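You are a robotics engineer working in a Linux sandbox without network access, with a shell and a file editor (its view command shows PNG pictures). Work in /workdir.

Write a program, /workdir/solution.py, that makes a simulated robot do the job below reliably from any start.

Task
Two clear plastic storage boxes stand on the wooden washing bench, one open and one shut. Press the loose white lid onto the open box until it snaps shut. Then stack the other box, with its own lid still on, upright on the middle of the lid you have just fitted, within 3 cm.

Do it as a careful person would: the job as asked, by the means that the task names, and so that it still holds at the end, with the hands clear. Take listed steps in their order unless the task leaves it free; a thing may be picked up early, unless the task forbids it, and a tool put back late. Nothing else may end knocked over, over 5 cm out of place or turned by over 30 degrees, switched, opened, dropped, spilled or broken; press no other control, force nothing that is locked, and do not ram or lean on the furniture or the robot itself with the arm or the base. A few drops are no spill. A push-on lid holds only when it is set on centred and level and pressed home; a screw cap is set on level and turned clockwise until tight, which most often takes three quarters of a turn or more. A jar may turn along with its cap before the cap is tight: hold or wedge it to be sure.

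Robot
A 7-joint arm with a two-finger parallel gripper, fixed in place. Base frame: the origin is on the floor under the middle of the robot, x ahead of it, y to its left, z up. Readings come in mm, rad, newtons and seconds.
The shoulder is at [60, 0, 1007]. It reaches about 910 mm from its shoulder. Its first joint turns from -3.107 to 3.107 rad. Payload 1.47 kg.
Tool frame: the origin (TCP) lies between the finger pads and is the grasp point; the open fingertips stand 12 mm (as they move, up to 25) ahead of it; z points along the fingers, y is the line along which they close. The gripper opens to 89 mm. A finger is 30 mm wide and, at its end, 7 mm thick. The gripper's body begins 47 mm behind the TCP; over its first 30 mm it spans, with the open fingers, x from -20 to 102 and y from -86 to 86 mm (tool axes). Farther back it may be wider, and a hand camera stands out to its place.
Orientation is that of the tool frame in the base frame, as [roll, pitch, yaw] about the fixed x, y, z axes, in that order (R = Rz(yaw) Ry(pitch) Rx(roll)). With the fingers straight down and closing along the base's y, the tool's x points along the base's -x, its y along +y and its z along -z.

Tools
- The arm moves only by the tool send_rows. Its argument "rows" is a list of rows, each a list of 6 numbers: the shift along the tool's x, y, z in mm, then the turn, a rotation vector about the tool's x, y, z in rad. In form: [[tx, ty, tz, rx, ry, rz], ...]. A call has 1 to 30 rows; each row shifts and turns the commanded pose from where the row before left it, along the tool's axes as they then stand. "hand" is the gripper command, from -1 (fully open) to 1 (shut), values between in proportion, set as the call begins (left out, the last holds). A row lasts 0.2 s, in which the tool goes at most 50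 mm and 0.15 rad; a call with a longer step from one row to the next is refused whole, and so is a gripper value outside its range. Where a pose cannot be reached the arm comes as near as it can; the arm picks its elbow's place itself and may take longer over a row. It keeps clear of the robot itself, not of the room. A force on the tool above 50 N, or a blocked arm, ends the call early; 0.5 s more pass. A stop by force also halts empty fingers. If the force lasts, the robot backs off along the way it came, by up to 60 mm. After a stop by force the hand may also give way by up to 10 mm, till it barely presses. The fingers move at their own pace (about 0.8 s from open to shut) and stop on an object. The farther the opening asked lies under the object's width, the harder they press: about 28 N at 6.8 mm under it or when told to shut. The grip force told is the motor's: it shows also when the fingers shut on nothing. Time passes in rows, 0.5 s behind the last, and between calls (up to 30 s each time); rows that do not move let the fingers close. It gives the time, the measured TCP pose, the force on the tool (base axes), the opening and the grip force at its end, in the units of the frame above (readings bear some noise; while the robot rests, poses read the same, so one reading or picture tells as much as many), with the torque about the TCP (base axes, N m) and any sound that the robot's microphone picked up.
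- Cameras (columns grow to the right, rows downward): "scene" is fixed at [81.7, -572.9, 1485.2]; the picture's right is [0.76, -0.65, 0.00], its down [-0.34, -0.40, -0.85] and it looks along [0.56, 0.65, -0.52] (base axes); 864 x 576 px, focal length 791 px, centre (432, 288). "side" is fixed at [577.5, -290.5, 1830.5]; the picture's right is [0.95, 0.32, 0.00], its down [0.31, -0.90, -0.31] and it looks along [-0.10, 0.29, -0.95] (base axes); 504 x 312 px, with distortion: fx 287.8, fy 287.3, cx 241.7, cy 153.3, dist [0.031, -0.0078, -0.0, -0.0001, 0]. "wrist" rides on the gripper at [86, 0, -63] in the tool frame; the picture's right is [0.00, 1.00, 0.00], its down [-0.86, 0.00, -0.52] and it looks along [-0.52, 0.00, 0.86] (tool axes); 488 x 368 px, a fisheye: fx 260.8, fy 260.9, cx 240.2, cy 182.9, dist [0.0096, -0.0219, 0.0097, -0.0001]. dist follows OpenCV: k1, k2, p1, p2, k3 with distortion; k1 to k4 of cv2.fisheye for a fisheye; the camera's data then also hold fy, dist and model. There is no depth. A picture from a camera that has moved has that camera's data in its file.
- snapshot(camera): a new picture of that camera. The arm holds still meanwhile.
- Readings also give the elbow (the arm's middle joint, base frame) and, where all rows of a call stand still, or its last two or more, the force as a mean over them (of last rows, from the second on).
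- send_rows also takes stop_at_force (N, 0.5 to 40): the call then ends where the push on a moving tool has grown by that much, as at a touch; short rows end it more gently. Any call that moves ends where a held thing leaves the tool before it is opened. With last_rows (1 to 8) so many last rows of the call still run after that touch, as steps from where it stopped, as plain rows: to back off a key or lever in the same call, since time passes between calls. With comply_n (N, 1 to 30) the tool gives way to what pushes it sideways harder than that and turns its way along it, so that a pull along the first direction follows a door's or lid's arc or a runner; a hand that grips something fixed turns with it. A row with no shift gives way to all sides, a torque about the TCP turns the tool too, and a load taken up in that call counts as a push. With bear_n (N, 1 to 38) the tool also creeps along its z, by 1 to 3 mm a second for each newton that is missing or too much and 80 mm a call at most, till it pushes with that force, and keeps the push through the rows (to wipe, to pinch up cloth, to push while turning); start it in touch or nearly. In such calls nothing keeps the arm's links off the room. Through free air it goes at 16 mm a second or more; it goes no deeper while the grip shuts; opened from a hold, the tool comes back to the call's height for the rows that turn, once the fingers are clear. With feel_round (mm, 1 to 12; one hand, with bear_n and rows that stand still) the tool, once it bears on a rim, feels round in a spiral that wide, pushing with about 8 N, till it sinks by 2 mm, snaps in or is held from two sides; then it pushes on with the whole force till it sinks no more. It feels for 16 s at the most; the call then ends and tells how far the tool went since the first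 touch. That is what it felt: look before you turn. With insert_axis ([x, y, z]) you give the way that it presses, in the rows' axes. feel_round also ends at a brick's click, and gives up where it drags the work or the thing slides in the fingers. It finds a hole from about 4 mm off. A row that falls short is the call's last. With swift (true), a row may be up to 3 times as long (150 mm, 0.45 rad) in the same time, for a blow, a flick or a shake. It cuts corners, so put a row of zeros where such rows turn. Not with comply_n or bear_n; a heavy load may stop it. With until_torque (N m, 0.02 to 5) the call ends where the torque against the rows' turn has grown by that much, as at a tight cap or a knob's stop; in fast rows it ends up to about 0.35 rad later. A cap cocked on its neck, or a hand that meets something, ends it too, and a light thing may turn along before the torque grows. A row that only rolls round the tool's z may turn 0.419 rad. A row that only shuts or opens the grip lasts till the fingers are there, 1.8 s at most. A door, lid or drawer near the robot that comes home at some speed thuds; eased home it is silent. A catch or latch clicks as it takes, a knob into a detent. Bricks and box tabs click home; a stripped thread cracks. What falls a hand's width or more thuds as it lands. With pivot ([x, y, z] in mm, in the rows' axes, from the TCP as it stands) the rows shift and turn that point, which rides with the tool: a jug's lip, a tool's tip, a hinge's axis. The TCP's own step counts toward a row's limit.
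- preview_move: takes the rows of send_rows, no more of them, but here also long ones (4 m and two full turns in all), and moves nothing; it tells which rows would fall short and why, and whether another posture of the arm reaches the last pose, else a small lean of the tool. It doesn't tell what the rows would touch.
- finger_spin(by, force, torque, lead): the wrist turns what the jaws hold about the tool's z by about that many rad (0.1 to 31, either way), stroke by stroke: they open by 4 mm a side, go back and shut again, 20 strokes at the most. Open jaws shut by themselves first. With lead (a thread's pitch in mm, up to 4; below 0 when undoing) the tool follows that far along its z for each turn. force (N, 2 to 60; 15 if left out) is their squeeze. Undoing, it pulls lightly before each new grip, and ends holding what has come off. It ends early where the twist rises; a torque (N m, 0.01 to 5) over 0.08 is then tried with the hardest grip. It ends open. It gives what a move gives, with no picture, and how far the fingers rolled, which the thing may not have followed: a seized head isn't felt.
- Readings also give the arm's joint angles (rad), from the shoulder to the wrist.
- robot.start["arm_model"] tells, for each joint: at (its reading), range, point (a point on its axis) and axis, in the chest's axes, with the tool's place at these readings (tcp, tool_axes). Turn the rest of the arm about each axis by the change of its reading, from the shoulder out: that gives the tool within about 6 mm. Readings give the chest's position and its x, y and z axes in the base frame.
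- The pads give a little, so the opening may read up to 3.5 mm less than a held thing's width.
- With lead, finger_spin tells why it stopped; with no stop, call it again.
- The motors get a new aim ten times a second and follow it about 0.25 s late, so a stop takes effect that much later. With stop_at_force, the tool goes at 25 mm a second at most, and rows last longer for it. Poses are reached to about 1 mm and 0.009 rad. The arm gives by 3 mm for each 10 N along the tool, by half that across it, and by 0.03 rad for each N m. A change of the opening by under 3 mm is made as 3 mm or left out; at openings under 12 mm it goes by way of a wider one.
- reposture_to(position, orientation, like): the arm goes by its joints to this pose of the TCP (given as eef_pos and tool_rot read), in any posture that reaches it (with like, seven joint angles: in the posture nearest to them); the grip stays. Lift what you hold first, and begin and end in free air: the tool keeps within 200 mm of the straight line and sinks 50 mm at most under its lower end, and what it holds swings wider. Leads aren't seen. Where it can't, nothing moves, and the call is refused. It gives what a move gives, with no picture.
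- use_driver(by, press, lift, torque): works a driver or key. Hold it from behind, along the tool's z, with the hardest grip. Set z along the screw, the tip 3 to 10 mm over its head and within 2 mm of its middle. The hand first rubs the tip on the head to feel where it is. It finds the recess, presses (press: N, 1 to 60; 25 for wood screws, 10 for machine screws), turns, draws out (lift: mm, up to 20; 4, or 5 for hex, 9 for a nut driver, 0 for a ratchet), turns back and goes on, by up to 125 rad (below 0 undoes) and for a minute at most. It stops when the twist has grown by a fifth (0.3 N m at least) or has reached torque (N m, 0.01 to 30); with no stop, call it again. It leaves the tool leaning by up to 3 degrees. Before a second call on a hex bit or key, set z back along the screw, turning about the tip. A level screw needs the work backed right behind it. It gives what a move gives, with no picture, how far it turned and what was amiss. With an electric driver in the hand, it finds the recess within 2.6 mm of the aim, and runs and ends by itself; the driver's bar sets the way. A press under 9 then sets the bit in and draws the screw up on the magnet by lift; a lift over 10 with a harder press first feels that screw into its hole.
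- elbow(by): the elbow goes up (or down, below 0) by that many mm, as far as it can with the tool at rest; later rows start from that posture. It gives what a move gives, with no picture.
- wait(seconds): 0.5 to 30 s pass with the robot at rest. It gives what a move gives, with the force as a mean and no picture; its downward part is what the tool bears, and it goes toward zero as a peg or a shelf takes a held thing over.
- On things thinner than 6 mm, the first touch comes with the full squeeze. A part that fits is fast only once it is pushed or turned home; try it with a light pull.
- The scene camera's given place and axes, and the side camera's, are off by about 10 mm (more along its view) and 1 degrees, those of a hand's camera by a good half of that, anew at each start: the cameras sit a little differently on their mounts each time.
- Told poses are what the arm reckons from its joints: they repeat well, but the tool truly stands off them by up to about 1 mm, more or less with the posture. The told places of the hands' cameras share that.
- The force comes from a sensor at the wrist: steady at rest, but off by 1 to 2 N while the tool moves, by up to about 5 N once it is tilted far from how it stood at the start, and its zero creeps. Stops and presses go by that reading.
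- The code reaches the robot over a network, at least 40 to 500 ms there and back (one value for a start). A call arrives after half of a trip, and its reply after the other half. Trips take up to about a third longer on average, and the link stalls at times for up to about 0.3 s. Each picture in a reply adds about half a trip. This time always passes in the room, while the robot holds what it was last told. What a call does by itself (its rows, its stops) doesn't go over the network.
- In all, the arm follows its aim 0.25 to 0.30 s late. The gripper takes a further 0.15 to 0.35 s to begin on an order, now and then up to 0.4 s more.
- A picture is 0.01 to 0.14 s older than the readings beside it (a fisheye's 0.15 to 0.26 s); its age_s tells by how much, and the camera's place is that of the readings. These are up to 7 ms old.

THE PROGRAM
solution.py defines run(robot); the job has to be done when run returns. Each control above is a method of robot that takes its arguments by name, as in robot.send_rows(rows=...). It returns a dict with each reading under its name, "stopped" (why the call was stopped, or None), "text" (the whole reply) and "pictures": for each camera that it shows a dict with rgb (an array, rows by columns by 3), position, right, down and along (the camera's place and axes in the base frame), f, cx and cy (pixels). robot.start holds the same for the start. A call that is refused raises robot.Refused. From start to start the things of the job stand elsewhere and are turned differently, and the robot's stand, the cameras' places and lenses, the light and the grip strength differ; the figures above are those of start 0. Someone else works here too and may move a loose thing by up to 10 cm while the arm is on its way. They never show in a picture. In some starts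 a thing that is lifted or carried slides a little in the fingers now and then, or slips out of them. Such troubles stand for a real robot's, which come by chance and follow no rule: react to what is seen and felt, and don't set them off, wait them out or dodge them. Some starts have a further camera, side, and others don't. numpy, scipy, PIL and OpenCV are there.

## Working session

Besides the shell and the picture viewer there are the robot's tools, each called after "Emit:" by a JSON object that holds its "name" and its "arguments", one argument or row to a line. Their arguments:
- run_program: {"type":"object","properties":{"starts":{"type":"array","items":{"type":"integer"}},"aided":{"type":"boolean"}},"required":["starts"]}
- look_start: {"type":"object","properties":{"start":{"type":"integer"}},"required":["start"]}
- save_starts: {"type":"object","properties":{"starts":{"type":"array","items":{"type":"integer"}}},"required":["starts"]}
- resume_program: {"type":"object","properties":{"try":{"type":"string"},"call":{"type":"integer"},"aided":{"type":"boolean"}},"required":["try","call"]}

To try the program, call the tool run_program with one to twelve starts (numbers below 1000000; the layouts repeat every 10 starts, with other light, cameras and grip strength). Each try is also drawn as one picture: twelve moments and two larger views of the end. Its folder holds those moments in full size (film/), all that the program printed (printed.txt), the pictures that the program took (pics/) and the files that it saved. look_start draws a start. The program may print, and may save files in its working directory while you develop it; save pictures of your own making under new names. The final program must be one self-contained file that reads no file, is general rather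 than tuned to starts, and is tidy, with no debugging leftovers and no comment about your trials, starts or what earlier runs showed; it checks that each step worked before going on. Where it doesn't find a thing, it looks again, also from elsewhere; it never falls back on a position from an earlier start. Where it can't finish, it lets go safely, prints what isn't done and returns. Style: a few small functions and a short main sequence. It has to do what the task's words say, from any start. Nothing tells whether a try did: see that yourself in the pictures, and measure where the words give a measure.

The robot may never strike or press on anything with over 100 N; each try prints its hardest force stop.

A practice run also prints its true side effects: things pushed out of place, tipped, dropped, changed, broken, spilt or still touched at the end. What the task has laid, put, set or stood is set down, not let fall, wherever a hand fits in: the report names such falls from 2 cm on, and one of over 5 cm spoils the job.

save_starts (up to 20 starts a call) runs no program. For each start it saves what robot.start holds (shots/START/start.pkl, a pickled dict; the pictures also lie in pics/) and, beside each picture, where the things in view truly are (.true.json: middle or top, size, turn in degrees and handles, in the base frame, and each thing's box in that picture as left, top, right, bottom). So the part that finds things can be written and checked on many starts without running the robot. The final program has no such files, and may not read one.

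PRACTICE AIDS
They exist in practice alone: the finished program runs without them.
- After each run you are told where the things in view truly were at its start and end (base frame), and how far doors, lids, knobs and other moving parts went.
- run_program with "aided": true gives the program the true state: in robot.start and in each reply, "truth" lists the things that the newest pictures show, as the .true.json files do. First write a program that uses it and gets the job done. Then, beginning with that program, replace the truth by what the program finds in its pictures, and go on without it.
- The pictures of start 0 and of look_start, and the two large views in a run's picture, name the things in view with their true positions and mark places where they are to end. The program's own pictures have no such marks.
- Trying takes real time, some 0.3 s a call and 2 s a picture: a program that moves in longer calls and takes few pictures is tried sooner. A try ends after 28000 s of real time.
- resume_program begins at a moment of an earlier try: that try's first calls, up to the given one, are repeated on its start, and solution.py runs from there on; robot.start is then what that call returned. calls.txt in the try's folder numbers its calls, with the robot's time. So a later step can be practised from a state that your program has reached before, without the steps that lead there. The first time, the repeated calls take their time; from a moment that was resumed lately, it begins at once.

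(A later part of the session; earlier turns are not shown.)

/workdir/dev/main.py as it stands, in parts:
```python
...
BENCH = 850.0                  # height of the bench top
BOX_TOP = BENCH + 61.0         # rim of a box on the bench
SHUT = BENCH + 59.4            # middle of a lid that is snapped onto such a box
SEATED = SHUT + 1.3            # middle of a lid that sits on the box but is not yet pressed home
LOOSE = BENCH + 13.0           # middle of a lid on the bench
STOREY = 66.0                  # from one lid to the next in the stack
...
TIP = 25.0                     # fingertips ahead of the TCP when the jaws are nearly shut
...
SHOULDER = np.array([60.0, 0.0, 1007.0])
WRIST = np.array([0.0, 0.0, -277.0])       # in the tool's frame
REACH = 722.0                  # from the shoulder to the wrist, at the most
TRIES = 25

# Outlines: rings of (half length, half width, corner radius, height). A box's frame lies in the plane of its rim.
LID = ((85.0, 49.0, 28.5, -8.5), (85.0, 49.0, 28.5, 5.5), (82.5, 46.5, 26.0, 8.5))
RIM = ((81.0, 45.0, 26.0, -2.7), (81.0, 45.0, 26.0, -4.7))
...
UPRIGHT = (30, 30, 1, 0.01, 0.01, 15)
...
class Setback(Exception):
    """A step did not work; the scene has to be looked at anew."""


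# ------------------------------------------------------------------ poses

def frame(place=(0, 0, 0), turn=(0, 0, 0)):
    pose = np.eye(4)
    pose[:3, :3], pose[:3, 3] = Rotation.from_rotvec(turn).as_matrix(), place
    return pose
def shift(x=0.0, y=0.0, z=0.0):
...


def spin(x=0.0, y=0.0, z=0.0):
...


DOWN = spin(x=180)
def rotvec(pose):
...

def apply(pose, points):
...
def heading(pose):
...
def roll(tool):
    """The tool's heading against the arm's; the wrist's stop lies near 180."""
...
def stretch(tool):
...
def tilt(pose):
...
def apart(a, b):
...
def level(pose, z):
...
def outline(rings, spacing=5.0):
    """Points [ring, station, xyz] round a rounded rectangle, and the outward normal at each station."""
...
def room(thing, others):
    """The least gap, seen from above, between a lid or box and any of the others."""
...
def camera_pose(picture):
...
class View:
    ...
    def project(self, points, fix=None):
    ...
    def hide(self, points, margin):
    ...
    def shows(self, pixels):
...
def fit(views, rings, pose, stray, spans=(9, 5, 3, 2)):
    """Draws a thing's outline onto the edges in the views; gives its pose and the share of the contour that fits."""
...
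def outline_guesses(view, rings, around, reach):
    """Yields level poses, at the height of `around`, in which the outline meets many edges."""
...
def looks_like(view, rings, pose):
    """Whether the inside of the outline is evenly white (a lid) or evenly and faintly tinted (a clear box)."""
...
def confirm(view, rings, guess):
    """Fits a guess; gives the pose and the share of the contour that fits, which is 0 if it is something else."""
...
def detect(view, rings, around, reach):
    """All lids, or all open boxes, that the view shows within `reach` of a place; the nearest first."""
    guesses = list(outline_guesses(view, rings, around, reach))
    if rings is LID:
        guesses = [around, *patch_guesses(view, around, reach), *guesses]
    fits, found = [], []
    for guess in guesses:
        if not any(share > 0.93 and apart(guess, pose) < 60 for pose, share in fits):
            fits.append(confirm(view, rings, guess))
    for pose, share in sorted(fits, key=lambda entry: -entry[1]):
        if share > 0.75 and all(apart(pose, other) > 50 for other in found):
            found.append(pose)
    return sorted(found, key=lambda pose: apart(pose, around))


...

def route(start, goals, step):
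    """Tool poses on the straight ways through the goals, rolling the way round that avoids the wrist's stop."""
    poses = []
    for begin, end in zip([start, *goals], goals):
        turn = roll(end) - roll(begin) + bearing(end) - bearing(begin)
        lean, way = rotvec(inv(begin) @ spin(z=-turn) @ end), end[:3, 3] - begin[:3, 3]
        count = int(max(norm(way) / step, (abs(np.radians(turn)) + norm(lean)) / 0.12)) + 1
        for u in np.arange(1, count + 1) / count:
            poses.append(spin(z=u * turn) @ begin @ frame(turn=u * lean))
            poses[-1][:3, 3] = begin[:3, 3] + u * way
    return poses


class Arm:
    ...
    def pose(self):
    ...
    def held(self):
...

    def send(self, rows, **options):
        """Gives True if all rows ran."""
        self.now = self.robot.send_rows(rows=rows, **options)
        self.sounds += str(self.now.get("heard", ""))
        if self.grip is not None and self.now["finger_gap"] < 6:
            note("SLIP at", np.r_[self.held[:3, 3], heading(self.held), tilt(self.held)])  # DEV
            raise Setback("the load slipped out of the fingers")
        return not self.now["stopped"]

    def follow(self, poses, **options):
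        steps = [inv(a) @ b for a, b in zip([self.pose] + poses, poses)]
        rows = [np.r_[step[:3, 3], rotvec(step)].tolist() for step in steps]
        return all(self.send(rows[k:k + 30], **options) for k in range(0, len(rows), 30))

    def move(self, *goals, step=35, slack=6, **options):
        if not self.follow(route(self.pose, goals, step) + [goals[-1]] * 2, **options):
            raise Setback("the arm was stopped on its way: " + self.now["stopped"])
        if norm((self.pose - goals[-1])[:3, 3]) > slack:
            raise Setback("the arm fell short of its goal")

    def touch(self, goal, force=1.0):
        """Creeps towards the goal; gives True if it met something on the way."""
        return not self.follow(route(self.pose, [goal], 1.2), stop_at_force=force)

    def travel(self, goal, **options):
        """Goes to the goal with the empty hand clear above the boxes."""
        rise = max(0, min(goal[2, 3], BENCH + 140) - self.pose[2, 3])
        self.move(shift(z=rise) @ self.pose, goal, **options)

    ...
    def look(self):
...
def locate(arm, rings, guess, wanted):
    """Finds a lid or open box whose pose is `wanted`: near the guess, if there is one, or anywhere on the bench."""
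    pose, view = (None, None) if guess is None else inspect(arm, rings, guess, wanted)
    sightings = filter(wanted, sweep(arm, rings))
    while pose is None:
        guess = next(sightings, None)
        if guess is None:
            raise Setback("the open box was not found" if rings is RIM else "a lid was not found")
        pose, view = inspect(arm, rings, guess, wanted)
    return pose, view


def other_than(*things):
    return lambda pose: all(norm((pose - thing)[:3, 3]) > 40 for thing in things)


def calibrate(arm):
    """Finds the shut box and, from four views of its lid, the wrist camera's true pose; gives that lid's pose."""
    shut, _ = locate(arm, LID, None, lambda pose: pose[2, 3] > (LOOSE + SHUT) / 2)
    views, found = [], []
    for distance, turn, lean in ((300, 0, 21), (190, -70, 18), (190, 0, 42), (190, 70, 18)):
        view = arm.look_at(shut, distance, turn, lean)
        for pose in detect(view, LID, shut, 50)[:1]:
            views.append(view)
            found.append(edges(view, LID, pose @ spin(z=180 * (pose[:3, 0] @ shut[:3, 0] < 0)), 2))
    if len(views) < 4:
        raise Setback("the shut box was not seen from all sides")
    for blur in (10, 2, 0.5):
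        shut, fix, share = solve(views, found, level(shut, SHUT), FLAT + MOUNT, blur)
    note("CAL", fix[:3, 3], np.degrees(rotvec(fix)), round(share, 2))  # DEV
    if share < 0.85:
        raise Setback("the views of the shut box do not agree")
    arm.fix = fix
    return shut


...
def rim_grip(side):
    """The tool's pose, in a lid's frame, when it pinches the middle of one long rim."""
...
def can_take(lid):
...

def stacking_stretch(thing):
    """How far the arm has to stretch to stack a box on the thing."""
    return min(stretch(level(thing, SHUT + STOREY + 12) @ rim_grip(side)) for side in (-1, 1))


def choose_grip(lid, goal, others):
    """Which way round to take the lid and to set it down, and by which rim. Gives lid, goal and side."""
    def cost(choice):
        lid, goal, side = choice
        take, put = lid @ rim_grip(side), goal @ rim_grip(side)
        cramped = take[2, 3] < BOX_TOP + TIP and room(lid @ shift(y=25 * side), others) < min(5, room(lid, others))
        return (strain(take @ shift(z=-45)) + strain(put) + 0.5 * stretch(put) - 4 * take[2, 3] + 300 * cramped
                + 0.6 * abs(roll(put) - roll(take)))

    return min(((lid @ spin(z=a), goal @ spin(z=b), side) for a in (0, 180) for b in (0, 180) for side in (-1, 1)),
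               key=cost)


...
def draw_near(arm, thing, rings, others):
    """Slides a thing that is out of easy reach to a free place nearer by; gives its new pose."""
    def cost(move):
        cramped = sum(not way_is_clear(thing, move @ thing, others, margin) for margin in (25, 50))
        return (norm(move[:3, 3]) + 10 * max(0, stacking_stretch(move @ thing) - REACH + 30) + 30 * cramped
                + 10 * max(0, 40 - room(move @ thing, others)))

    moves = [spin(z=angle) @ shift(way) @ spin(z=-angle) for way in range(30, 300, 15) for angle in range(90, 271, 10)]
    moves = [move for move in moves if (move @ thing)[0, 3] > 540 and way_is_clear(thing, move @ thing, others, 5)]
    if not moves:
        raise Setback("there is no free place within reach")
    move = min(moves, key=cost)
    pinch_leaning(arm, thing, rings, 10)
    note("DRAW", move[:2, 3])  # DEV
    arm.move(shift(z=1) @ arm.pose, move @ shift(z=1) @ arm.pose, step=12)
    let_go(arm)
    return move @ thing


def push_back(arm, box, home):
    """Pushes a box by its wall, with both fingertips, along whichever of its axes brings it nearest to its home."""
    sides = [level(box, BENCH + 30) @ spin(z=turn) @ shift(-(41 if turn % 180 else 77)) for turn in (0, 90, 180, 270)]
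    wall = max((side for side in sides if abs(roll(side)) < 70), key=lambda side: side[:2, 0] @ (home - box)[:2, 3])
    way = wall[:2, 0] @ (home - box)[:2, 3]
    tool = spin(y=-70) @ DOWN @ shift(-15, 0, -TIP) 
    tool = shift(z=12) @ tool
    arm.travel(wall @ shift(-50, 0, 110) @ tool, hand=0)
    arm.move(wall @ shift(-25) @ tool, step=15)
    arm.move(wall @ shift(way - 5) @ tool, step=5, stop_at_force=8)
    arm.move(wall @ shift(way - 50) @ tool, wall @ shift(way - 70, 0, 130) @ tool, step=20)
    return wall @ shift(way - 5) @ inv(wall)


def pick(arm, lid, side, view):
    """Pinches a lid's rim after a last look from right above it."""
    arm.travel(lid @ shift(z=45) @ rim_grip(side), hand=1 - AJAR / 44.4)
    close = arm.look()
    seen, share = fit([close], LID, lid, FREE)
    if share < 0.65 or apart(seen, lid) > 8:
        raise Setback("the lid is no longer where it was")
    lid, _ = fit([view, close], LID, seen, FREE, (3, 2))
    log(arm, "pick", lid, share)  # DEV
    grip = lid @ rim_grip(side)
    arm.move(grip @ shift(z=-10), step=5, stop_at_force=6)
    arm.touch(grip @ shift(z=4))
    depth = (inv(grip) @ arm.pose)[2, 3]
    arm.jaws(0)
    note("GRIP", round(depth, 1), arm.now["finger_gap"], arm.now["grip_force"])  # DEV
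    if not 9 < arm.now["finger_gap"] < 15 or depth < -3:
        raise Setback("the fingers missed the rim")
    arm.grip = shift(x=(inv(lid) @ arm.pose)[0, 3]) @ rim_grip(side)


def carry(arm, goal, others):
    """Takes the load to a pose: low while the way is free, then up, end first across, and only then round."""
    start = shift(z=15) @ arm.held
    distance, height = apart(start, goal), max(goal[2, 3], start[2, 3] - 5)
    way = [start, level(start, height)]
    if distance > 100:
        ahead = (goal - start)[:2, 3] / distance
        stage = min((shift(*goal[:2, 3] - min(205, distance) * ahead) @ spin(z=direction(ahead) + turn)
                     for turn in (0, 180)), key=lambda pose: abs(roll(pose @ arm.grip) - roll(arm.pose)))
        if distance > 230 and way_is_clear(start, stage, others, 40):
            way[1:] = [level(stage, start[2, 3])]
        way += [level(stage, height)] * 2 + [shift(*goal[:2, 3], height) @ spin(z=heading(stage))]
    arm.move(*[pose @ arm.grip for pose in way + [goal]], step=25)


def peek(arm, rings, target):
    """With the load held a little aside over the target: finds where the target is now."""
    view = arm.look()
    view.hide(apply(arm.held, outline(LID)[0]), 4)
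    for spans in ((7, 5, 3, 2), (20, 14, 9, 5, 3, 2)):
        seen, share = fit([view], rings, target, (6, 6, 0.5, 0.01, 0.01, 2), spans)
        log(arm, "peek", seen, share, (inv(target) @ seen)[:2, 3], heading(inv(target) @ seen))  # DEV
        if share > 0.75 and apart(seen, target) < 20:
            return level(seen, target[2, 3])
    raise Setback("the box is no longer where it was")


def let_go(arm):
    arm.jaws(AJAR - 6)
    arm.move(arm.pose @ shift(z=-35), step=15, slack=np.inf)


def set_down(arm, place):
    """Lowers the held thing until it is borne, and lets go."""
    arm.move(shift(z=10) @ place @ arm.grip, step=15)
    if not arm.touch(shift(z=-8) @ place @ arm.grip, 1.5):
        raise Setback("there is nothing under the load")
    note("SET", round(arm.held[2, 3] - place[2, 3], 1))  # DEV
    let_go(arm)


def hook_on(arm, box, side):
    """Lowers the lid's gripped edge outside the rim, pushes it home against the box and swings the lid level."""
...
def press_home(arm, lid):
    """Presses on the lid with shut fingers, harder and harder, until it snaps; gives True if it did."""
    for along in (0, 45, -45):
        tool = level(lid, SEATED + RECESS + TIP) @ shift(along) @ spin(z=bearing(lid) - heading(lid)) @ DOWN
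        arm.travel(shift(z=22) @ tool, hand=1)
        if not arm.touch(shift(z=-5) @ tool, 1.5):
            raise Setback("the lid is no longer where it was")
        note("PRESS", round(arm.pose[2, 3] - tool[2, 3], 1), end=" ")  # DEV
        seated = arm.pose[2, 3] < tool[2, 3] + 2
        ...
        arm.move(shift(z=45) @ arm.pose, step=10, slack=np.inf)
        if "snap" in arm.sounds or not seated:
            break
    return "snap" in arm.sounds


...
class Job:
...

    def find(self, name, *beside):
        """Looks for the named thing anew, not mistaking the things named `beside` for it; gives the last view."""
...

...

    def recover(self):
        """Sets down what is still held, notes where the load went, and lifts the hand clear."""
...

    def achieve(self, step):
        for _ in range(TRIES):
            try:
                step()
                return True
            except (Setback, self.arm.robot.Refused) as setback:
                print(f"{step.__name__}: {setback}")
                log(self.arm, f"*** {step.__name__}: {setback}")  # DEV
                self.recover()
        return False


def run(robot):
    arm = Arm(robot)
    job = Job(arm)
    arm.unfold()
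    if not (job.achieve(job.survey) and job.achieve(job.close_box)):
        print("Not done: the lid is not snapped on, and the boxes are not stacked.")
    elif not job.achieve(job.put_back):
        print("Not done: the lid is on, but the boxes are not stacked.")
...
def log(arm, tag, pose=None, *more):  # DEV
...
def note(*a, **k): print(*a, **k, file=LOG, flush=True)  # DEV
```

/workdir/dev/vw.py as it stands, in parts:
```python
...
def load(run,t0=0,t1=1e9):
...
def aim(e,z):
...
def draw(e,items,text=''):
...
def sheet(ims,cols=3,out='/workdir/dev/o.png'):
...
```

Emit:
{"name": "run_program", "arguments": {
  "starts": [0,2,6,7],
  "aided": true
}}

```text
start 0: the program ran to its end; ended at 382 s after 160 calls; force stops 0; side effects: none; picture: runs/018_start0/film.png
truly, at the start (base frame, mm): food box middle [588.0, 264.0, 880.0], turned -111.0 degrees; food box middle [649.0, -270.0, 880.0], turned -90.0 degrees; lid middle [610.0, -30.0, 863.0], turned -90.0 degrees; lid middle [649.0, -270.0, 909.0], turned -90.0 degrees
truly, at the end (base frame, mm): food box middle [591.0, 266.0, 880.0], turned -109.0 degrees; food box middle [649.0, -270.0, 880.0], turned -90.0 degrees; lid middle [591.0, 266.0, 909.0], turned -109.0 degrees; scrubbing brush middle [820.0, 420.0, 869.0], turned -70.0 degrees; clothes peg middle [966.0, 246.0, 859.0], turned -91.0 degrees; peg jaw middle [967.0, 353.0, 859.0], turned to -0.0 degrees (shut 0.0, open 20.0); peg jaw middle [980.0, 239.0, 859.0], turned to -0.0 degrees (shut 0.0, open 20.0); clothes peg middle [990.0, 240.0, 859.0], turned -92.0 degrees; water pitcher middle [836.0, 590.0, 935.0], turned -125.0 degrees; peg jaw middle [1009.0, 242.0, 859.0], turned to -0.0 degrees (shut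 0.0, open 20.0); peg basket middle [1015.0, 290.0, 875.0], turned -90.0 degrees; clothes peg middle [1018.0, 242.0, 859.0], turned -99.0 degrees; clothes peg middle [1027.0, 294.0, 859.0], turned -180.0 degrees; peg jaw middle [1026.0, 304.0, 859.0], turned to -0.0 degrees (shut 0.0, open 20.0); peg jaw middle [1025.0, 319.0, 859.0], turned to -0.0 degrees (shut 0.0, open 20.0)
truly, parts that move: torch crank turns from 0 (shut) to 360 (open) degrees: 0 at the start, 0 to 0 on the way, 0 at the end; torch switch slides from 0 (shut) to 8 (open) mm: 0 at the start, 0 to 0 on the way, 0 at the end; soap flaker crank turns from 0 (shut) to 360 (open) degrees: 0 at the start, 0 to 0 on the way, 0 at the end; peg jaw turns from 0 (shut) to 20 (open) degrees: -0 at the start, -0 to -0 on the way, -0 at the end; peg jaw turns from 0 (shut) to 20 (open) degrees: -0 at the start, -0 to -0 on the way, -0 at the end; peg jaw turns from 0 (shut) to 20 (open) degrees: -0 at the start, -0 to -0 on the way, -0 at the end; peg jaw turns from 0 (shut) to 20 (open) degrees: -0 at the start, -0 to -0 on the way, -0 at the end; peg jaw turns from 0 (shut) to 20 (open) degrees: -0 at the start, -0 to -0 on the way, -0 at the end

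start 2: the program ran to its end; ended at 513 s after 217 calls; force stops 0; side effects: none; picture: runs/018_start2/film.png
truly, at the start (base frame, mm): food box middle [617.0, 264.0, 880.0], turned 169.0 degrees; food box middle [664.0, -270.0, 880.0], turned -90.0 degrees; lid middle [610.0, -30.0, 863.0], turned -90.0 degrees
truly, at the end (base frame, mm): food box middle [621.0, 271.0, 880.0], turned 168.0 degrees; food box middle [664.0, -270.0, 880.0], turned -90.0 degrees; lid middle [614.0, 249.0, 921.0], turned -69.0 degrees; scrubbing brush middle [820.0, 420.0, 869.0], turned -70.0 degrees; peg jaw middle [956.0, 245.0, 859.0], turned to -0.0 degrees (shut 0.0, open 20.0); clothes peg middle [966.0, 246.0, 859.0], turned -91.0 degrees; clothes peg middle [958.0, 351.0, 859.0], turned 92.0 degrees; peg jaw middle [980.0, 239.0, 859.0], turned to -0.0 degrees (shut 0.0, open 20.0); peg jaw middle [967.0, 353.0, 859.0], turned to -0.0 degrees (shut 0.0, open 20.0); clothes peg middle [990.0, 240.0, 859.0], turned -92.0 degrees; peg jaw middle [1009.0, 242.0, 859.0], turned to -0.0 degrees (shut 0.0, open 20.0); peg basket middle [1015.0, 290.0, 875.0], turned -90.0 degrees; clothes peg middle [1018.0, 242.0, 859.0], turned -99.0 degrees; water pitcher middle [836.0, 590.0, 935.0], turned -125.0 degrees; clothes peg middle [1027.0, 294.0, 859.0], turned -180.0 degrees; peg jaw middle [1026.0, 304.0, 859.0], turned to -0.0 degrees (shut 0.0, open 20.0)
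truly, parts that move: torch crank turns from 0 (shut) to 360 (open) degrees: 0 at the start, 0 to 0 on the way, 0 at the end; torch switch slides from 0 (shut) to 8 (open) mm: 0 at the start, 0 to 0 on the way, 0 at the end; soap flaker crank turns from 0 (shut) to 360 (open) degrees: 0 at the start, 0 to 0 on the way, 0 at the end; grater drum turns from 0 (shut) to 360 (open) degrees: 0 at the start, 0 to 0 on the way, 0 at the end; peg jaw turns from 0 (shut) to 20 (open) degrees: -0 at the start, -0 to -0 on the way, -0 at the end; peg jaw turns from 0 (shut) to 20 (open) degrees: -0 at the start, -0 to -0 on the way, -0 at the end; peg jaw turns from 0 (shut) to 20 (open) degrees: -0 at the start, -0 to -0 on the way, -0 at the end; peg jaw turns from 0 (shut) to 20 (open) degrees: -0 at the start, -0 to -0 on the way, -0 at the end

start 6: the program ran to its end; ended at 571 s after 261 calls; force stops 0; side effects: none; picture: runs/018_start6/film.png
truly, at the start (base frame, mm): food box middle [609.0, 324.0, 880.0], turned 149.0 degrees; food box middle [580.0, -270.0, 880.0], turned -90.0 degrees; lid middle [610.0, -30.0, 863.0], turned -90.0 degrees
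truly, at the end (base frame, mm): food box middle [608.0, 327.0, 880.0], turned 151.0 degrees; food box middle [580.0, -270.0, 880.0], turned -90.0 degrees; lid middle [640.0, 421.0, 863.0], turned -23.0 degrees; lid middle [580.0, -270.0, 909.0], turned -90.0 degrees; torch crank middle [780.0, -305.0, 915.0], turned to 0.0 degrees (shut 0.0, open 360.0); torch switch middle [800.0, -361.0, 898.0], slid to 0.0 (shut 0.0, open 8.0)
truly, parts that move: torch crank turns from 0 (shut) to 360 (open) degrees: 0 at the start, 0 to 0 on the way, 0 at the end; torch switch slides from 0 (shut) to 8 (open) mm: 0 at the start, 0 to 0 on the way, 0 at the end; soap flaker crank turns from 0 (shut) to 360 (open) degrees: 0 at the start, 0 to 0 on the way, 0 at the end; peg jaw turns from 0 (shut) to 20 (open) degrees: -0 at the start, -0 to -0 on the way, -0 at the end; peg jaw turns from 0 (shut) to 20 (open) degrees: -0 at the start, -0 to -0 on the way, -0 at the end; peg jaw turns from 0 (shut) to 20 (open) degrees: -0 at the start, -0 to -0 on the way, -0 at the end; peg jaw turns from 0 (shut) to 20 (open) degrees: -0 at the start, -0 to -0 on the way, -0 at the end; peg jaw turns from 0 (shut) to 20 (open) degrees: -0 at the start, -0 to -0 on the way, -0 at the end

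start 7: the program ran to its end; ended at 515 s after 234 calls; force stops 0; side effects: food box was pushed out of place; picture: runs/018_start7/film.png
truly, at the start (base frame, mm): food box middle [822.0, 156.0, 880.0], turned -101.0 degrees; food box middle [650.0, -270.0, 880.0], turned -90.0 degrees; lid middle [610.0, -30.0, 863.0], turned -90.0 degrees; lid middle [650.0, -270.0, 909.0], turned -90.0 degrees
truly, at the end (base frame, mm): food box middle [716.0, 165.0, 880.0], turned -112.0 degrees; food box middle [650.0, -270.0, 880.0], turned -90.0 degrees; lid middle [738.0, 65.0, 888.0], turned -137.0 degrees; linen napkin middle [887.0, -80.0, 851.0], its own corners [[736.0, 16.0, 851.0], [788.0, -229.0, 851.0], [1036.0, -179.0, 851.0], [983.0, 72.0, 851.0]], 100% lying open; clothes peg middle [966.0, 246.0, 859.0], turned -91.0 degrees; peg jaw middle [980.0, 239.0, 859.0], turned to -0.0 degrees (shut 0.0, open 20.0); clothes peg middle [990.0, 240.0, 859.0], turned -92.0 degrees; clothes peg middle [1033.0, 177.0, 859.0], turned 180.0 degrees; peg jaw middle [1009.0, 242.0, 859.0], turned to -0.0 degrees (shut 0.0, open 20.0); peg jaw middle [1032.0, 187.0, 859.0], turned to -0.0 degrees (shut 0.0, open 20.0); stain spray trigger middle [1053.0, 2.0, 1033.0], turned to -0.0 degrees (shut 0.0, open 18.0); clothes peg middle [1018.0, 242.0, 859.0], turned -99.0 degrees; clothes peg middle [1031.0, 241.0, 859.0], turned 80.0 degrees; scrubbing brush middle [820.0, 420.0, 869.0], turned -70.0 degrees; peg jaw middle [1041.0, 241.0, 859.0], turned to -0.0 degrees (shut 0.0, open 20.0); peg basket middle [1015.0, 290.0, 875.0], turned -90.0 degrees
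truly, parts that move: torch crank turns from 0 (shut) to 360 (open) degrees: 0 at the start, 0 to 0 on the way, 0 at the end; torch switch slides from 0 (shut) to 8 (open) mm: 0 at the start, 0 to 0 on the way, 0 at the end; soap flaker crank turns from 0 (shut) to 360 (open) degrees: 0 at the start, 0 to 0 on the way, 0 at the end; grater drum turns from 0 (shut) to 360 (open) degrees: 0 at the start, 0 to 0 on the way, 0 at the end; peg jaw turns from 0 (shut) to 20 (open) degrees: -0 at the start, -0 to -0 on the way, -0 at the end; peg jaw turns from 0 (shut) to 20 (open) degrees: -0 at the start, -0 to -0 on the way, -0 at the end; stain spray trigger turns from 0 (shut) to 18 (open) degrees: -0 at the start, -0 to -0 on the way, -0 at the end; peg jaw turns from 0 (shut) to 20 (open) degrees: -0 at the start, -0 to -0 on the way, -0 at the end
```

```bash
cd /workdir; cat > dev/sl.py <<'E'
import sys,re
for r in sys.argv[1:]:
    print('==',r)
    for l in open(f'/workdir/runs/{r}/log.txt'):
        if l.startswith(('SLIP','LEAN','DRAW','PRESS','SET')): print(re.sub(r'\s+',' ',l.strip()),end=' | ')
        elif '***' in l: print(re.sub(r'\s+',' ',l.strip().replace('*** ','').replace('close_box: ','').replace('the load slipped out of the fingers','')))
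    print()
E
python3 dev/sl.py 018_start0 018_start2 018_start6 018_start7
```

```text
== 018_start0
SLIP at [606.5 240.8 937. 88.1 0.2] | 76s f(588,264,880 y-111 t0) l(652,254,892 y-105 t48)
LEAN True 12.0 [0.1 0.7 0.3] | DRAW [ -0. -180.] | 109s the arm was stopped on its way: stopped in row 7: the held thing left the tool; the commanded pose is now the measured one f(588,264,880 y-111 t0) l(657,215,888 y-114 t40)
LEAN True 12.0 [-0.4 0.1 0.1] | DRAW [ -0. -105.] | 136s something stood out of reach and was drawn nearer l(634,120,863 y-107 t3)
SLIP at [575.1 216.5 937.1 96.3 0.1] | 174s f(588,264,880 y-111 t0) l(578,249,922 y-85 t5)
SLIP at [604.7 205.8 937.1 88.1 0.5] | 201s f(589,264,880 y-110 t0) l(605,169,899 y-91 t28)
SLIP at [610. 222.5 934.6 74.4 0.4] | 230s f(589,265,880 y-110 t0) l(639,194,889 y-124 t40)
LEAN True 12.0 [-0.6 0.4 -0.9] | DRAW [ -0. -105.] | 267s something stood out of reach and was drawn nearer l(626,103,863 y-117 t3)
SLIP at [587. 116.5 937.4 96. 0.1] | 313s f(589,265,880 y-110 t0) l(567,141,893 y-89 t24)
SLIP at [568. 141.4 929.5 91. 6. ] | 334s f(589,265,880 y-109 t0) l(582,152,894 y-90 t26)
SLIP at [595.6 263.4 937.1 69.9 0.3] | 359s f(590,266,880 y-109 t0) l(589,266,911 y-109 t0)
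PRESS -0.2 15 24 31 snap | 
== 018_start2
SLIP at [612.7 54.9 878.6 -91.7 0.6] | 57s f(617,264,880 y169 t0) l(610,-6,863 y-92 t3)
SLIP at [613. 79.2 886.4 -91.6 0.1] | 90s f(617,264,880 y169 t0) l(612,29,863 y-94 t3)
SLIP at [620.5 255.6 935.2 -92. 0.4] | 125s f(617,265,880 y169 t0) l(635,177,900 y-106 t24)
SLIP at [ 637. 177.9 936.7 -106.6 0.3] | 156s f(617,265,880 y169 t0) l(644,175,895 y-107 t26)
SLIP at [625. 265.4 936.7 -77.9 0. ] | 184s f(619,267,880 y168 t0) l(633,205,912 y-78 t22)
SLIP at [637.4 175.8 931.5 -94.6 3.8] | 215s f(619,268,880 y168 t0) l(636,176,895 y-96 t26)
SLIP at [624.8 260.2 936.7 -82.3 0.4] | 242s f(619,268,880 y168 t0) l(645,185,897 y-88 t28)
SLIP at [645.9 184. 926.5 -89.1 10.6] | 273s f(619,269,880 y168 t0) l(646,185,897 y-89 t28)
SLIP at [627.8 287. 937.4 -73.4 0.2] | 316s f(619,269,880 y168 t0) l(636,291,919 y-64 t0)
SLIP at [622.6 286.4 937. -17.8 0.1] | 352s f(620,269,880 y168 t0) l(635,348,889 y-11 t42)
LEAN True 12.1 [ 0.3 0.2 -1.8] | DRAW [-80.4 67.5] | 386s something stood out of reach and was drawn nearer l(549,395,863 y-15 t3)
SLIP at [611. 245.2 936.7 -27.8 0.1] | 415s f(620,269,880 y168 t0) l(611,249,916 y-21 t12)
SLIP at [607.6 244.3 937.6 -48.3 0.3] | 449s f(620,269,880 y168 t0) l(574,201,889 y-18 t41)
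SLIP at [609.5 246.9 936.9 -78.3 0.1] | 510s f(621,271,880 y168 t0) l(614,249,921 y-69 t7)

== 018_start6
SLIP at [614.1 135.7 936.3 88.8 0.3] | 57s f(609,324,880 y149 t0) l(628,135,864 y-90 t4)
SLIP at [624.9 227. 935.2 92.7 0.7] | 88s f(609,324,880 y150 t0) l(628,213,893 y-83 t24)
SLIP at [619.8 340.3 937.9 87. 0.4] | 121s f(609,325,880 y150 t0) l(627,342,922 y-92 t9)
SLIP at [609.5 152.1 938.2 86.7 0.1] | 148s f(610,325,880 y150 t0) l(638,146,863 y-101 t3)
SLIP at [620.3 330.3 935.7 95.3 0.2] | 181s f(610,325,880 y150 t0) l(637,235,897 y-61 t30)
SLIP at [636. 233.2 926. 118.2 10.9] | 211s f(608,325,880 y150 t0) l(641,235,896 y-59 t29)
238s the arm fell short of its goal f(608,325,880 y150 t0) l(629,337,936 y-102 t1)
SLIP at [615.2 261.5 937.2 86.9 0.1] | 267s f(608,326,880 y150 t0) l(640,226,894 y-100 t25)
SLIP at [618.8 340.8 936.6 86.9 0.3] | 304s f(609,327,880 y151 t0) l(623,301,919 y-93 t0)
SLIP at [616.8 337.8 936.8 149.2 0.1] | 338s f(609,327,880 y151 t0) l(608,315,922 y-27 t14)
SLIP at [625.3 343.8 937.2 111.8 0.2] | 386s f(609,327,880 y150 t0) l(665,368,892 y-38 t49)
LEAN True 12.0 [ 1. -0.1 -3. ] | DRAW [-115.7 137.9] | 415s the arm was stopped on its way: stopped in row 9: the held thing left the tool; the commanded pose is now the measured one f(608,327,880 y151 t0) l(640,421,863 y-23 t3)
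492s the open box was not found f(580,-270,880 y-90 t0) l(580,-270,909 y-90 t0)
568s the open box was not found f(580,-270,880 y-90 t0) l(580,-270,909 y-90 t0)

== 018_start7
LEAN False 12.5 [ 0.8 -0.6 0.9] | DRAW [-118.2 20.8] | 74s something stood out of reach and was drawn nearer f(719,174,880 y-111 t0) l(610,-30,863 y-90 t3)
SLIP at [643.4 20.8 937.6 57.1 0.3] | 99s f(719,174,880 y-111 t0) l(622,15,863 y-119 t3)
SLIP at [710.2 132.9 935.9 50.7 0.2] | 138s f(719,174,880 y-111 t0) l(668,67,893 y-117 t25)
SLIP at [730.6 157.4 936. 50.5 0.1] | 169s f(721,174,880 y-111 t0) l(780,139,891 y-118 t46)
LEAN True 12.0 [ 0. 0.2 -0.8] | DRAW [ -66.7 -183.2] | 205s something stood out of reach and was drawn nearer f(650,-270,880 y-90 t0) l(690,-37,863 y-113 t3) l(650,-270,909 y-90 t0)
SLIP at [691.7 -35.8 935.7 73.8 0.1] | 227s f(711,165,880 y-117 t0) l(678,-21,863 y-110 t3)
SLIP at [606.7 6.5 937.2 50.7 0.4] | 283s f(711,165,880 y-117 t0) l(645,47,891 y-119 t23)
SLIP at [712.3 138.8 935.7 50.8 0.5] | 315s f(716,166,880 y-113 t0) l(783,125,889 y-118 t41)
LEAN True 12.0 [ 0.5 -1.2 -2.6] | DRAW [ -61.6 -169.1] | 352s something stood out of reach and was drawn nearer f(650,-270,880 y-90 t0) l(707,-36,864 y-116 t4) l(650,-270,909 y-90 t0)
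SLIP at [612.5 15.4 937.4 49.8 0.2] | 380s f(716,166,880 y-113 t0) l(647,40,890 y-122 t23)
SLIP at [734.2 158.2 935.7 66.6 0.1] | 409s f(717,166,880 y-112 t0) l(786,135,889 y-114 t42)
LEAN True 12.0 [ 0.7 -0.2 -1.3] | DRAW [ -66.7 -183.2] | 446s something stood out of reach and was drawn nearer f(650,-270,880 y-90 t0) l(694,-38,863 y-109 t3) l(650,-270,909 y-90 t0)
SLIP at [641.5 50. 936.8 49.5 0.4] | 475s f(716,165,880 y-112 t0) l(633,4,863 y-130 t3)
511s the arm fell short of its goal f(716,165,880 y-112 t0) l(709,120,934 y-117 t2)
```

```bash
cd /workdir && cp dev/main.py solution.py && cat > dev/t11.py <<'E'
exec(open('/workdir/dev/vw.py').read())
ims=[]
B=shift(608,327,BOX_TOP)@spin(z=151)
for e in load('018_start6',415,450)[:6]:
    v=e['view']
    L=detect(v,RIM,B,140)
    print(round(e['t']),[np.r_[P[:3,3],heading(P)] for P in L])
    for g in [B,*outline_guesses(v,RIM,B,140)]:
        p,s=fit([v],RIM,g,UPRIGHT,(8,5,3,2))
        if apart(p,B)<40: print('  ',g[:3,3],round(heading(g)),p[:3,3],round(s,2),looks_like(v,RIM,p),v.shows(v.project(apply(p, outline(RIM)[0][0]))).mean().round(2))
    ims.append(draw(e,[(RIM,P,(0,0,255)) for P in L]))
sheet(ims,3)
E
OMP_NUM_THREADS=1 python3 dev/t11.py | cut -c1-150 | head -40
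```

```text
420 [array([608.1, 327. , 912. , 150.3])]
   [608. 327. 911.] 151 [608.1 327.  912. ] 0.93 True 0.77
   [608. 324. 911.] 155 [608.1 327.  912. ] 0.93 True 0.77
424 [array([607.3, 327.2, 912.4, 150. ])]
   [608. 327. 911.] 151 [607.3 327.2 912.4] 1.0 True 0.76
   [608. 327. 911.] 150 [607.3 327.2 912.4] 1.0 True 0.76
427 []
   [608. 327. 911.] 151 [607.  330.5 915.1] 0.64 True 0.64
   [611. 327. 911.] 150 [607.1 330.5 915.1] 0.66 True 0.64
429 []
   [608. 327. 911.] 151 [608.2 326.9 911.8] 0.72 True 0.99
   [635. 354. 911.] 60 [632.  355.9 919.8] 0.41 False 1.0
   [608. 324. 911.] 150 [608.2 326.9 911.8] 0.72 True 0.99
432 [array([607.9, 326.7, 912.1, 150.3])]
   [608. 327. 911.] 151 [607.9 326.7 912.1] 0.8 True 1.0
   [608. 324. 911.] 150 [607.9 326.7 912.1] 0.8 True 1.0
436 []
   [608. 327. 911.] 151 [608.1 326.5 911.8] 0.73 True 1.0
   [635. 354. 911.] 60 [631.5 355.8 920.4] 0.41 False 1.0
   [608. 324. 911.] 150 [608.1 326.5 911.8] 0.73 True 1.0
```

View /workdir/dev/o.png

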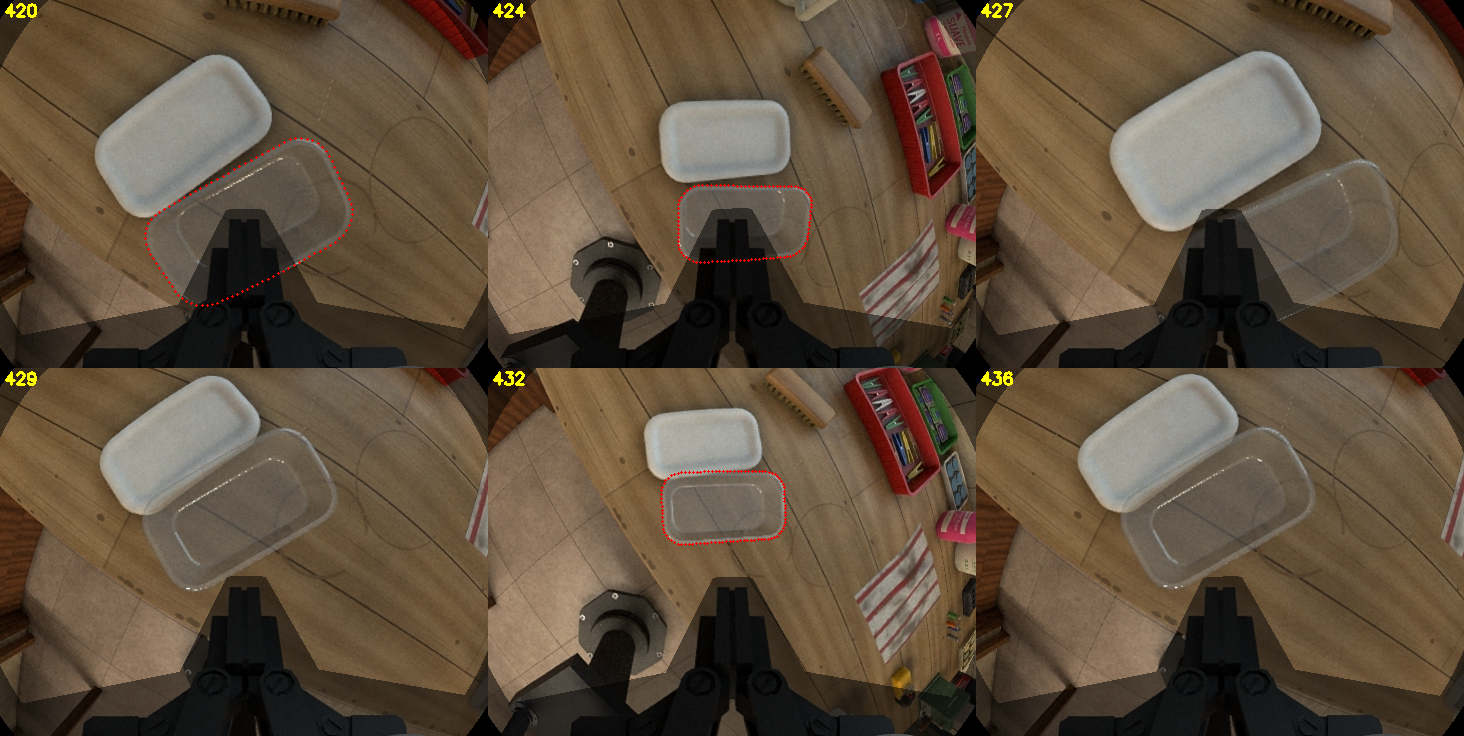

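```bash
cd /workdir && python3 - <<'E'
s=open('solution.py').read()
def rep(a,b):
    global s
    assert s.count(a)==1,(s.count(a),a)
    s=s.replace(a,b)
def block(a,b,new):
    global s
    i=s.index(a); j=s.index(b,i); s=s[:i]+new+s[j:]
rep('''TRIES = 25
''','''PEEK = 22.0                    # how far aside a load is held, so that the camera sees what lies below
PATIENCE = 40                  # setbacks that a step may meet
''')
rep('''    """A step did not work; the scene has to be looked at anew."""
''','''    """A step did not work; the scene has to be looked at anew."""
    weight = 1


class NotFound(Setback):
    """The whole bench was searched in vain."""
    weight = 10
''')
rep('''raise Setback("the open box was not found" if''','''raise NotFound("the open box was not found" if''')
rep('''if share > 0.75 and all(apart(pose, other) > 50''','''if share > (0.75 if rings is LID else 0.65) and all(apart(pose, other) > 50''')
rep('''def route(start, goals, step):''','''def within_reach(tool):
    """The tool's pose, drawn towards the robot if the arm would fall short of it."""
    wrist = apply(tool, WRIST) - SHOULDER
    share = np.sqrt(max(0, (REACH + 5) ** 2 - wrist[2] ** 2)) / norm(wrist[:2])
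    return shift(*wrist[:2] * min(0, share - 1)) @ tool


def route(start, goals, step):''')
rep('''            poses[-1][:3, 3] = begin[:3, 3] + u * way
    return poses
''','''            poses[-1][:3, 3] = begin[:3, 3] + u * way
    return [within_reach(pose) for pose in poses]
''')
block('''    def send(self''','''    def touch(self''','''    def send(self, rows, **options):
        """Gives True if all rows ran."""
        try:
            self.now = self.robot.send_rows(rows=rows, **options)
        except self.robot.Refused as refusal:
            raise Setback(f"a move was refused: {refusal}") from None
        self.sounds += str(self.now.get("heard", ""))
        if self.grip is not None and self.now["finger_gap"] < 6:
            note("SLIP at", np.r_[self.held[:3, 3], heading(self.held), tilt(self.held)])  # DEV
            raise Setback("the load slipped out of the fingers")
        return not self.now["stopped"]

    def follow(self, poses, **options):
        """Takes the tool through the poses; gives True if nothing stopped it."""
        for part in (poses[k:k + 30] for k in range(0, len(poses), 30)):
            steps = [inv(a) @ b for a, b in zip([self.pose] + part, part)]
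            if not self.send([np.r_[step[:3, 3], rotvec(step)].tolist() for step in steps], **options):
                return False
        return True

    def move(self, *goals, step=35, slack=6, **options):
        poses = route(self.pose, goals, step)
        if not self.follow(poses + poses[-1:] * 2, **options):
            raise Setback("the arm was stopped on its way: " + self.now["stopped"])
        if norm((self.pose - goals[-1])[:3, 3]) > slack:
            raise Setback("the arm fell short of its goal")

''')
block('def other_than','def calibrate','')
block('def stacking_stretch','def choose_grip','''def stacking_stretch(thing):
    """How far the arm has to stretch to stack a box on the thing."""
    above = level(thing, SHUT + STOREY + 12)
    return min(stretch(above @ shift(y=-PEEK * side) @ rim_grip(side)) for side in (-1, 1))


''')
rep('''    arm.move(shift(z=1) @ arm.pose, move @ shift(z=1) @ arm.pose, step=12)
''','''    raised = shift(z=6) @ arm.pose
    arm.move(raised, move @ raised, move @ shift(z=-5) @ raised, step=12)
''')
block('def push_back','def pick(','''def push_back(arm, box, home):
    """Pushes a box by its wall, with both fingertips, along that axis which brings it nearest to its home pose.

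    Gives the shift that the box should have made."""
    start, way = shift(*box[:2, 3], BENCH + 42) @ spin(z=heading(home)), (home - box)[:2, 3]
    walls = [start @ spin(z=turn) @ shift(-(40 if turn % 180 else 76)) for turn in (0, 90, 180, 270)]
    wall = max((wall for wall in walls if abs(roll(wall)) < 80), key=lambda wall: wall[:2, 0] @ way)
    length, tool = max(0, wall[:2, 0] @ way), spin(y=-70) @ DOWN @ shift(-15, 0, -TIP)
    arm.travel(wall @ shift(-55, 0, 110) @ tool, hand=0)
    arm.move(wall @ shift(-25) @ tool, step=15)
    arm.follow(route(arm.pose, [wall @ shift(length) @ tool], 5), stop_at_force=8)
    note("PUSH", round(length), arm.now["stopped"], arm.now["force"])  # DEV
    back = shift(*-50 * wall[:3, 0])
    arm.move(back @ arm.pose, shift(z=130) @ back @ arm.pose, step=20)
    return shift(*length * wall[:3, 0])


''')
block('def peek(','def let_go','''def peek(arm, rings, target):
    """Holds the load, which is over the target, a little aside and finds where the target is now."""
    arm.move(arm.held @ shift(y=-PEEK * np.sign(arm.grip[1, 3])) @ arm.grip, step=12, slack=12)
    view = arm.look()
    view.hide(apply(arm.held, outline(LID)[0]), 4)
    for spans in ((7, 5, 3, 2), (20, 14, 9, 5, 3, 2)):
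        seen, share = fit([view], rings, target, (6, 6, 0.5, 0.01, 0.01, 2), spans)
        log(arm, "peek", seen, share, (inv(target) @ seen)[:2, 3], heading(inv(target) @ seen))  # DEV
        if share > 0.75 and apart(seen, target) < 20:
            return level(seen, target[2, 3])
    raise Setback("the box is no longer where it was")


''')
rep('''    arm.move(shift(z=10) @ place @ arm.grip, step=15)
''','''    arm.move(shift(z=10) @ place @ arm.grip, step=5, stop_at_force=8)
''')
rep('''    arm.move(*[pose @ arm.grip for pose in way + [goal]], step=25)''','''    arm.move(*[pose @ arm.grip for pose in way + [goal]], step=25, slack=30)''')
block('    def find(self','    def recover(self','''    def could_be(self, name, pose):
        """Whether what is seen in this pose can be the named thing."""
        at = self.at
        on_a_box = tilt(pose) < 10 and pose[2, 3] > (LOOSE + SHUT) / 2
        if name == "lid" and on_a_box and (at["box"] is None or apart(pose, at["box"]) > 130):
            return False
        return all(norm((pose - at[other])[:3, 3]) > 40 for other in ("lid", "shut") if other != name)

    def find(self, name):
        """Looks for the named thing anew; gives the last view."""
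        self.at[name], view = locate(self.arm, self.rings(name), self.at[name], lambda pose: self.could_be(name, pose))
        log(self.arm, "found " + name, self.at[name])  # DEV
        return view

    @staticmethod
    def rings(name):
        return RIM if name == "box" else LID

    def bring_near(self, name, others):
        self.at[name] = draw_near(self.arm, self.at[name], self.rings(name), others)
        self.find(name)

    def fetch(self, name, view, goal, others):
        """Takes the named thing; gives the goal, turned to suit the grip, and the side that is gripped."""
        if not can_take(self.at[name]):
            self.bring_near(name, others)
            raise Setback("the load lay out of reach and was drawn nearer")
        lid, goal, side = choose_grip(self.at[name], goal, others)
        if room(lid, others) > 30 or name not in self.free_place:
            self.free_place[name] = lid
        pick(self.arm, lid, side, view)
        self.load = name
        return goal, side

    def ready_base(self, name, others):
        """Finds the box that is to be built on and, if it stands too far off for that, draws it nearer."""
        self.find(name)
        if stacking_stretch(self.at[name]) > REACH:
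            self.home = self.at[name] if self.home is None else self.home
            self.bring_near(name, others)

    def survey(self):
        self.at["shut"] = calibrate(self.arm)

    def lid_is_seated(self):
        return tilt(self.at["lid"]) < 5 and abs(self.at["lid"][2, 3] - SEATED) < 3.5

    def place_lid(self, view):
        arm, at = self.arm, self.at
        if at["box"] is None or room(at["lid"], [at["box"]]) > 15:
            self.ready_base("box", [at["lid"], at["shut"]])
        box, side = self.fetch("lid", view, level(at["box"], BOX_TOP), [at["box"], at["shut"]])
        arm.sounds = ""
        carry(arm, shift(z=26) @ box, [at["shut"]])
        at["box"] = peek(arm, RIM, box)
        hook_on(arm, at["box"], side)
        at["lid"] = level(at["box"], SEATED)

    def close_box(self):
        view = self.find("lid")
        if not self.lid_is_seated():
            self.place_lid(view)
            view = self.find("lid")
            if not self.lid_is_seated():
                raise Setback("the lid is not seated")
        if not press_home(self.arm, self.at["lid"]):
            self.place_lid(view)
            raise Setback("the lid did not snap and was set on anew")

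    def is_stacked(self):
        top, lower = self.at["shut"], self.at["lid"]
        return apart(top, lower) < 16 and tilt(top) < 7 and abs(top[2, 3] - SHUT - STOREY) < 8

    def place_box(self, view):
        arm, at = self.arm, self.at
        lower, _ = self.fetch("shut", view, level(at["lid"], SHUT), [at["lid"]])
        carry(arm, shift(z=STOREY + 12) @ lower, [])
        at["lid"] = peek(arm, LID, lower)
        at["shut"] = shift(z=STOREY) @ at["lid"] @ spin(z=10)
        set_down(arm, at["shut"])
        self.find("shut")

    def put_back(self):
        """Pushes the stack towards the place from which its lower box was drawn."""
        at, top = self.at, self.at["shut"]
        at["shut"] = push_back(self.arm, at["lid"], self.home) @ top
        self.find("shut")
        at["lid"] = shift(*(at["shut"] - top)[:2, 3]) @ at["lid"]

    def stack(self):
        if room(self.at["shut"], [self.at["lid"]]) > 15:
            self.ready_base("lid", [self.at["shut"]])
        view = self.find("shut")
        if not self.is_stacked():
            self.place_box(view)
        for _ in range(3):
            if self.is_stacked() and self.home is not None and apart(self.at["lid"], self.home) > 25:
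                self.put_back()
        if not self.is_stacked():
            raise Setback("the box does not stand on the middle of the lid")

''')
block('    def achieve','def run(','''    def achieve(self, step):
        """Tries a step again after each setback; gives True once it has worked."""
        patience = PATIENCE
        while patience > 0:
            try:
                step()
                return True
            except Setback as setback:
                print(f"{step.__name__}: {setback}")
                log(self.arm, f"*** {step.__name__}: {setback}")  # DEV
                patience -= setback.weight
                self.recover()
        return False


''')
rep("job.achieve(job.put_back)","job.achieve(job.stack)")
rep('''    for along in (0, 45, -45):
''','''    for along in (0, 45, -45):
        if "snap" in arm.sounds:
            break
''')
rep('''        if "snap" in arm.sounds or not seated:
''','''        if not seated:
''')
open('solution.py','w').write(s)
E
cp solution.py dev/main.py
cat > dev/t12.py <<'E'
exec(open('/workdir/dev/vw.py').read())
from multiprocessing import Pool
cv2.setNumThreads(1)
def job(a):
    run,k=a; e=E[run][k]; v=e['view']; out=[]
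    if e['grip'] is not None or e['gap']>10 or not e['truth'] or np.allclose(e['fix'],np.eye(4)): return ''
    A=aim(e,911); d=norm(camera_pose(e['pic'])[:3,3]-A[:3,3]); reach=330 if d>330 else .65*d
    L=detect(v,RIM,A,reach)
    T=[t for t in e['truth'] if t['name']=='food box']
    for P in L:
        if not any(apart(P,shift(*t['centre']))<8 for t in T): out.append(f"extra{P[:3,3]}{confirm(v,RIM,P)[1]:.2f}")
    return f"{run} {e['t']:.0f} d{d:.0f} {' '.join(out)}" if out else 'ok'
E={r:load(r) for r in sys.argv[1:]}
with Pool(os.cpu_count()) as p: R=p.map(job,[(r,k) for r in E for k in range(len(E[r]))])
print(*[r for r in R if r not in('','ok')],sep='\n'); print(R.count('ok'),'ok')
E
OMP_NUM_THREADS=1 timeout 500 python3 dev/t12.py 018_start6 018_start7 012_start4 012_start5 012_start1
```

```text
018_start6 537 d380 extra[999.7 122.4 912.7]0.61
018_start7 293 d307 extra[717.6 177.4 910.8]0.68
155 ok
```

Emit:
{"name": "run_program", "arguments": {
  "starts": [7,3],
  "aided": true
}}

```text
start 7: the program ran to its end; ended at 233 s after 99 calls; force stops 0; side effects: none; picture: runs/019_start7/film.png
truly, at the start (base frame, mm): food box middle [822.0, 156.0, 880.0], turned -101.0 degrees; food box middle [650.0, -270.0, 880.0], turned -90.0 degrees; lid middle [610.0, -30.0, 863.0], turned -90.0 degrees; lid middle [650.0, -270.0, 909.0], turned -90.0 degrees
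truly, at the end (base frame, mm): food box middle [827.0, 184.0, 880.0], turned -101.0 degrees; food box middle [826.0, 183.0, 948.0], turned -92.0 degrees; lid middle [827.0, 184.0, 909.0], turned -101.0 degrees; lid middle [826.0, 183.0, 977.0], turned -92.0 degrees
truly, parts that move: torch crank turns from 0 (shut) to 360 (open) degrees: 0 at the start, 0 to 0 on the way, 0 at the end; torch switch slides from 0 (shut) to 8 (open) mm: 0 at the start, 0 to 0 on the way, 0 at the end; soap flaker crank turns from 0 (shut) to 360 (open) degrees: 0 at the start, 0 to 0 on the way, 0 at the end; grater drum turns from 0 (shut) to 360 (open) degrees: 0 at the start, 0 to 0 on the way, 0 at the end; peg jaw turns from 0 (shut) to 20 (open) degrees: -0 at the start, -0 to -0 on the way, -0 at the end; peg jaw turns from 0 (shut) to 20 (open) degrees: -0 at the start, -0 to -0 on the way, -0 at the end; peg jaw turns from 0 (shut) to 20 (open) degrees: -0 at the start, -0 to -0 on the way, -0 at the end; stain spray trigger turns from 0 (shut) to 18 (open) degrees: -0 at the start, -0 to -0 on the way, -0 at the end
Done: the lid has snapped shut and the other box stands on its middle.

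start 3: the program ran to its end; ended at 227 s after 100 calls; force stops 0; side effects: none; picture: runs/019_start3/film.png
truly, at the start (base frame, mm): food box middle [591.0, 379.0, 880.0], turned 33.0 degrees; food box middle [611.0, -220.0, 880.0], turned -90.0 degrees; lid middle [560.0, 20.0, 863.0], turned -90.0 degrees
truly, at the end (base frame, mm): food box middle [589.0, 383.0, 880.0], turned 33.0 degrees; lid middle [589.0, 383.0, 909.0], turned -147.0 degrees; lid middle [590.0, 382.0, 977.0], turned 44.0 degrees; scrubbing brush middle [770.0, 470.0, 869.0], turned -70.0 degrees
truly, parts that move: torch crank turns from 0 (shut) to 360 (open) degrees: 0 at the start, 0 to 0 on the way, 0 at the end; torch switch slides from 0 (shut) to 8 (open) mm: 0 at the start, 0 to 0 on the way, 0 at the end; soap flaker crank turns from 0 (shut) to 360 (open) degrees: 0 at the start, 0 to 0 on the way, 0 at the end; grater drum turns from 0 (shut) to 360 (open) degrees: 0 at the start, 0 to 0 on the way, 0 at the end; peg jaw turns from 0 (shut) to 20 (open) degrees: -0 at the start, -0 to -0 on the way, -0 at the end; peg jaw turns from 0 (shut) to 20 (open) degrees: -0 at the start, -0 to -0 on the way, -0 at the end; stain spray trigger turns from 0 (shut) to 18 (open) degrees: -0 at the start, -0 to -0 on the way, -0 at the end; peg jaw turns from 0 (shut) to 20 (open) degrees: -0 at the start, -0 to -0 on the way, -0 at the end
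close_box: the load slipped out of the fingers
close_box: the fingers missed the rim
stack: the fingers missed the rim
Done: the lid has snapped shut and the other box stands on its middle.
```

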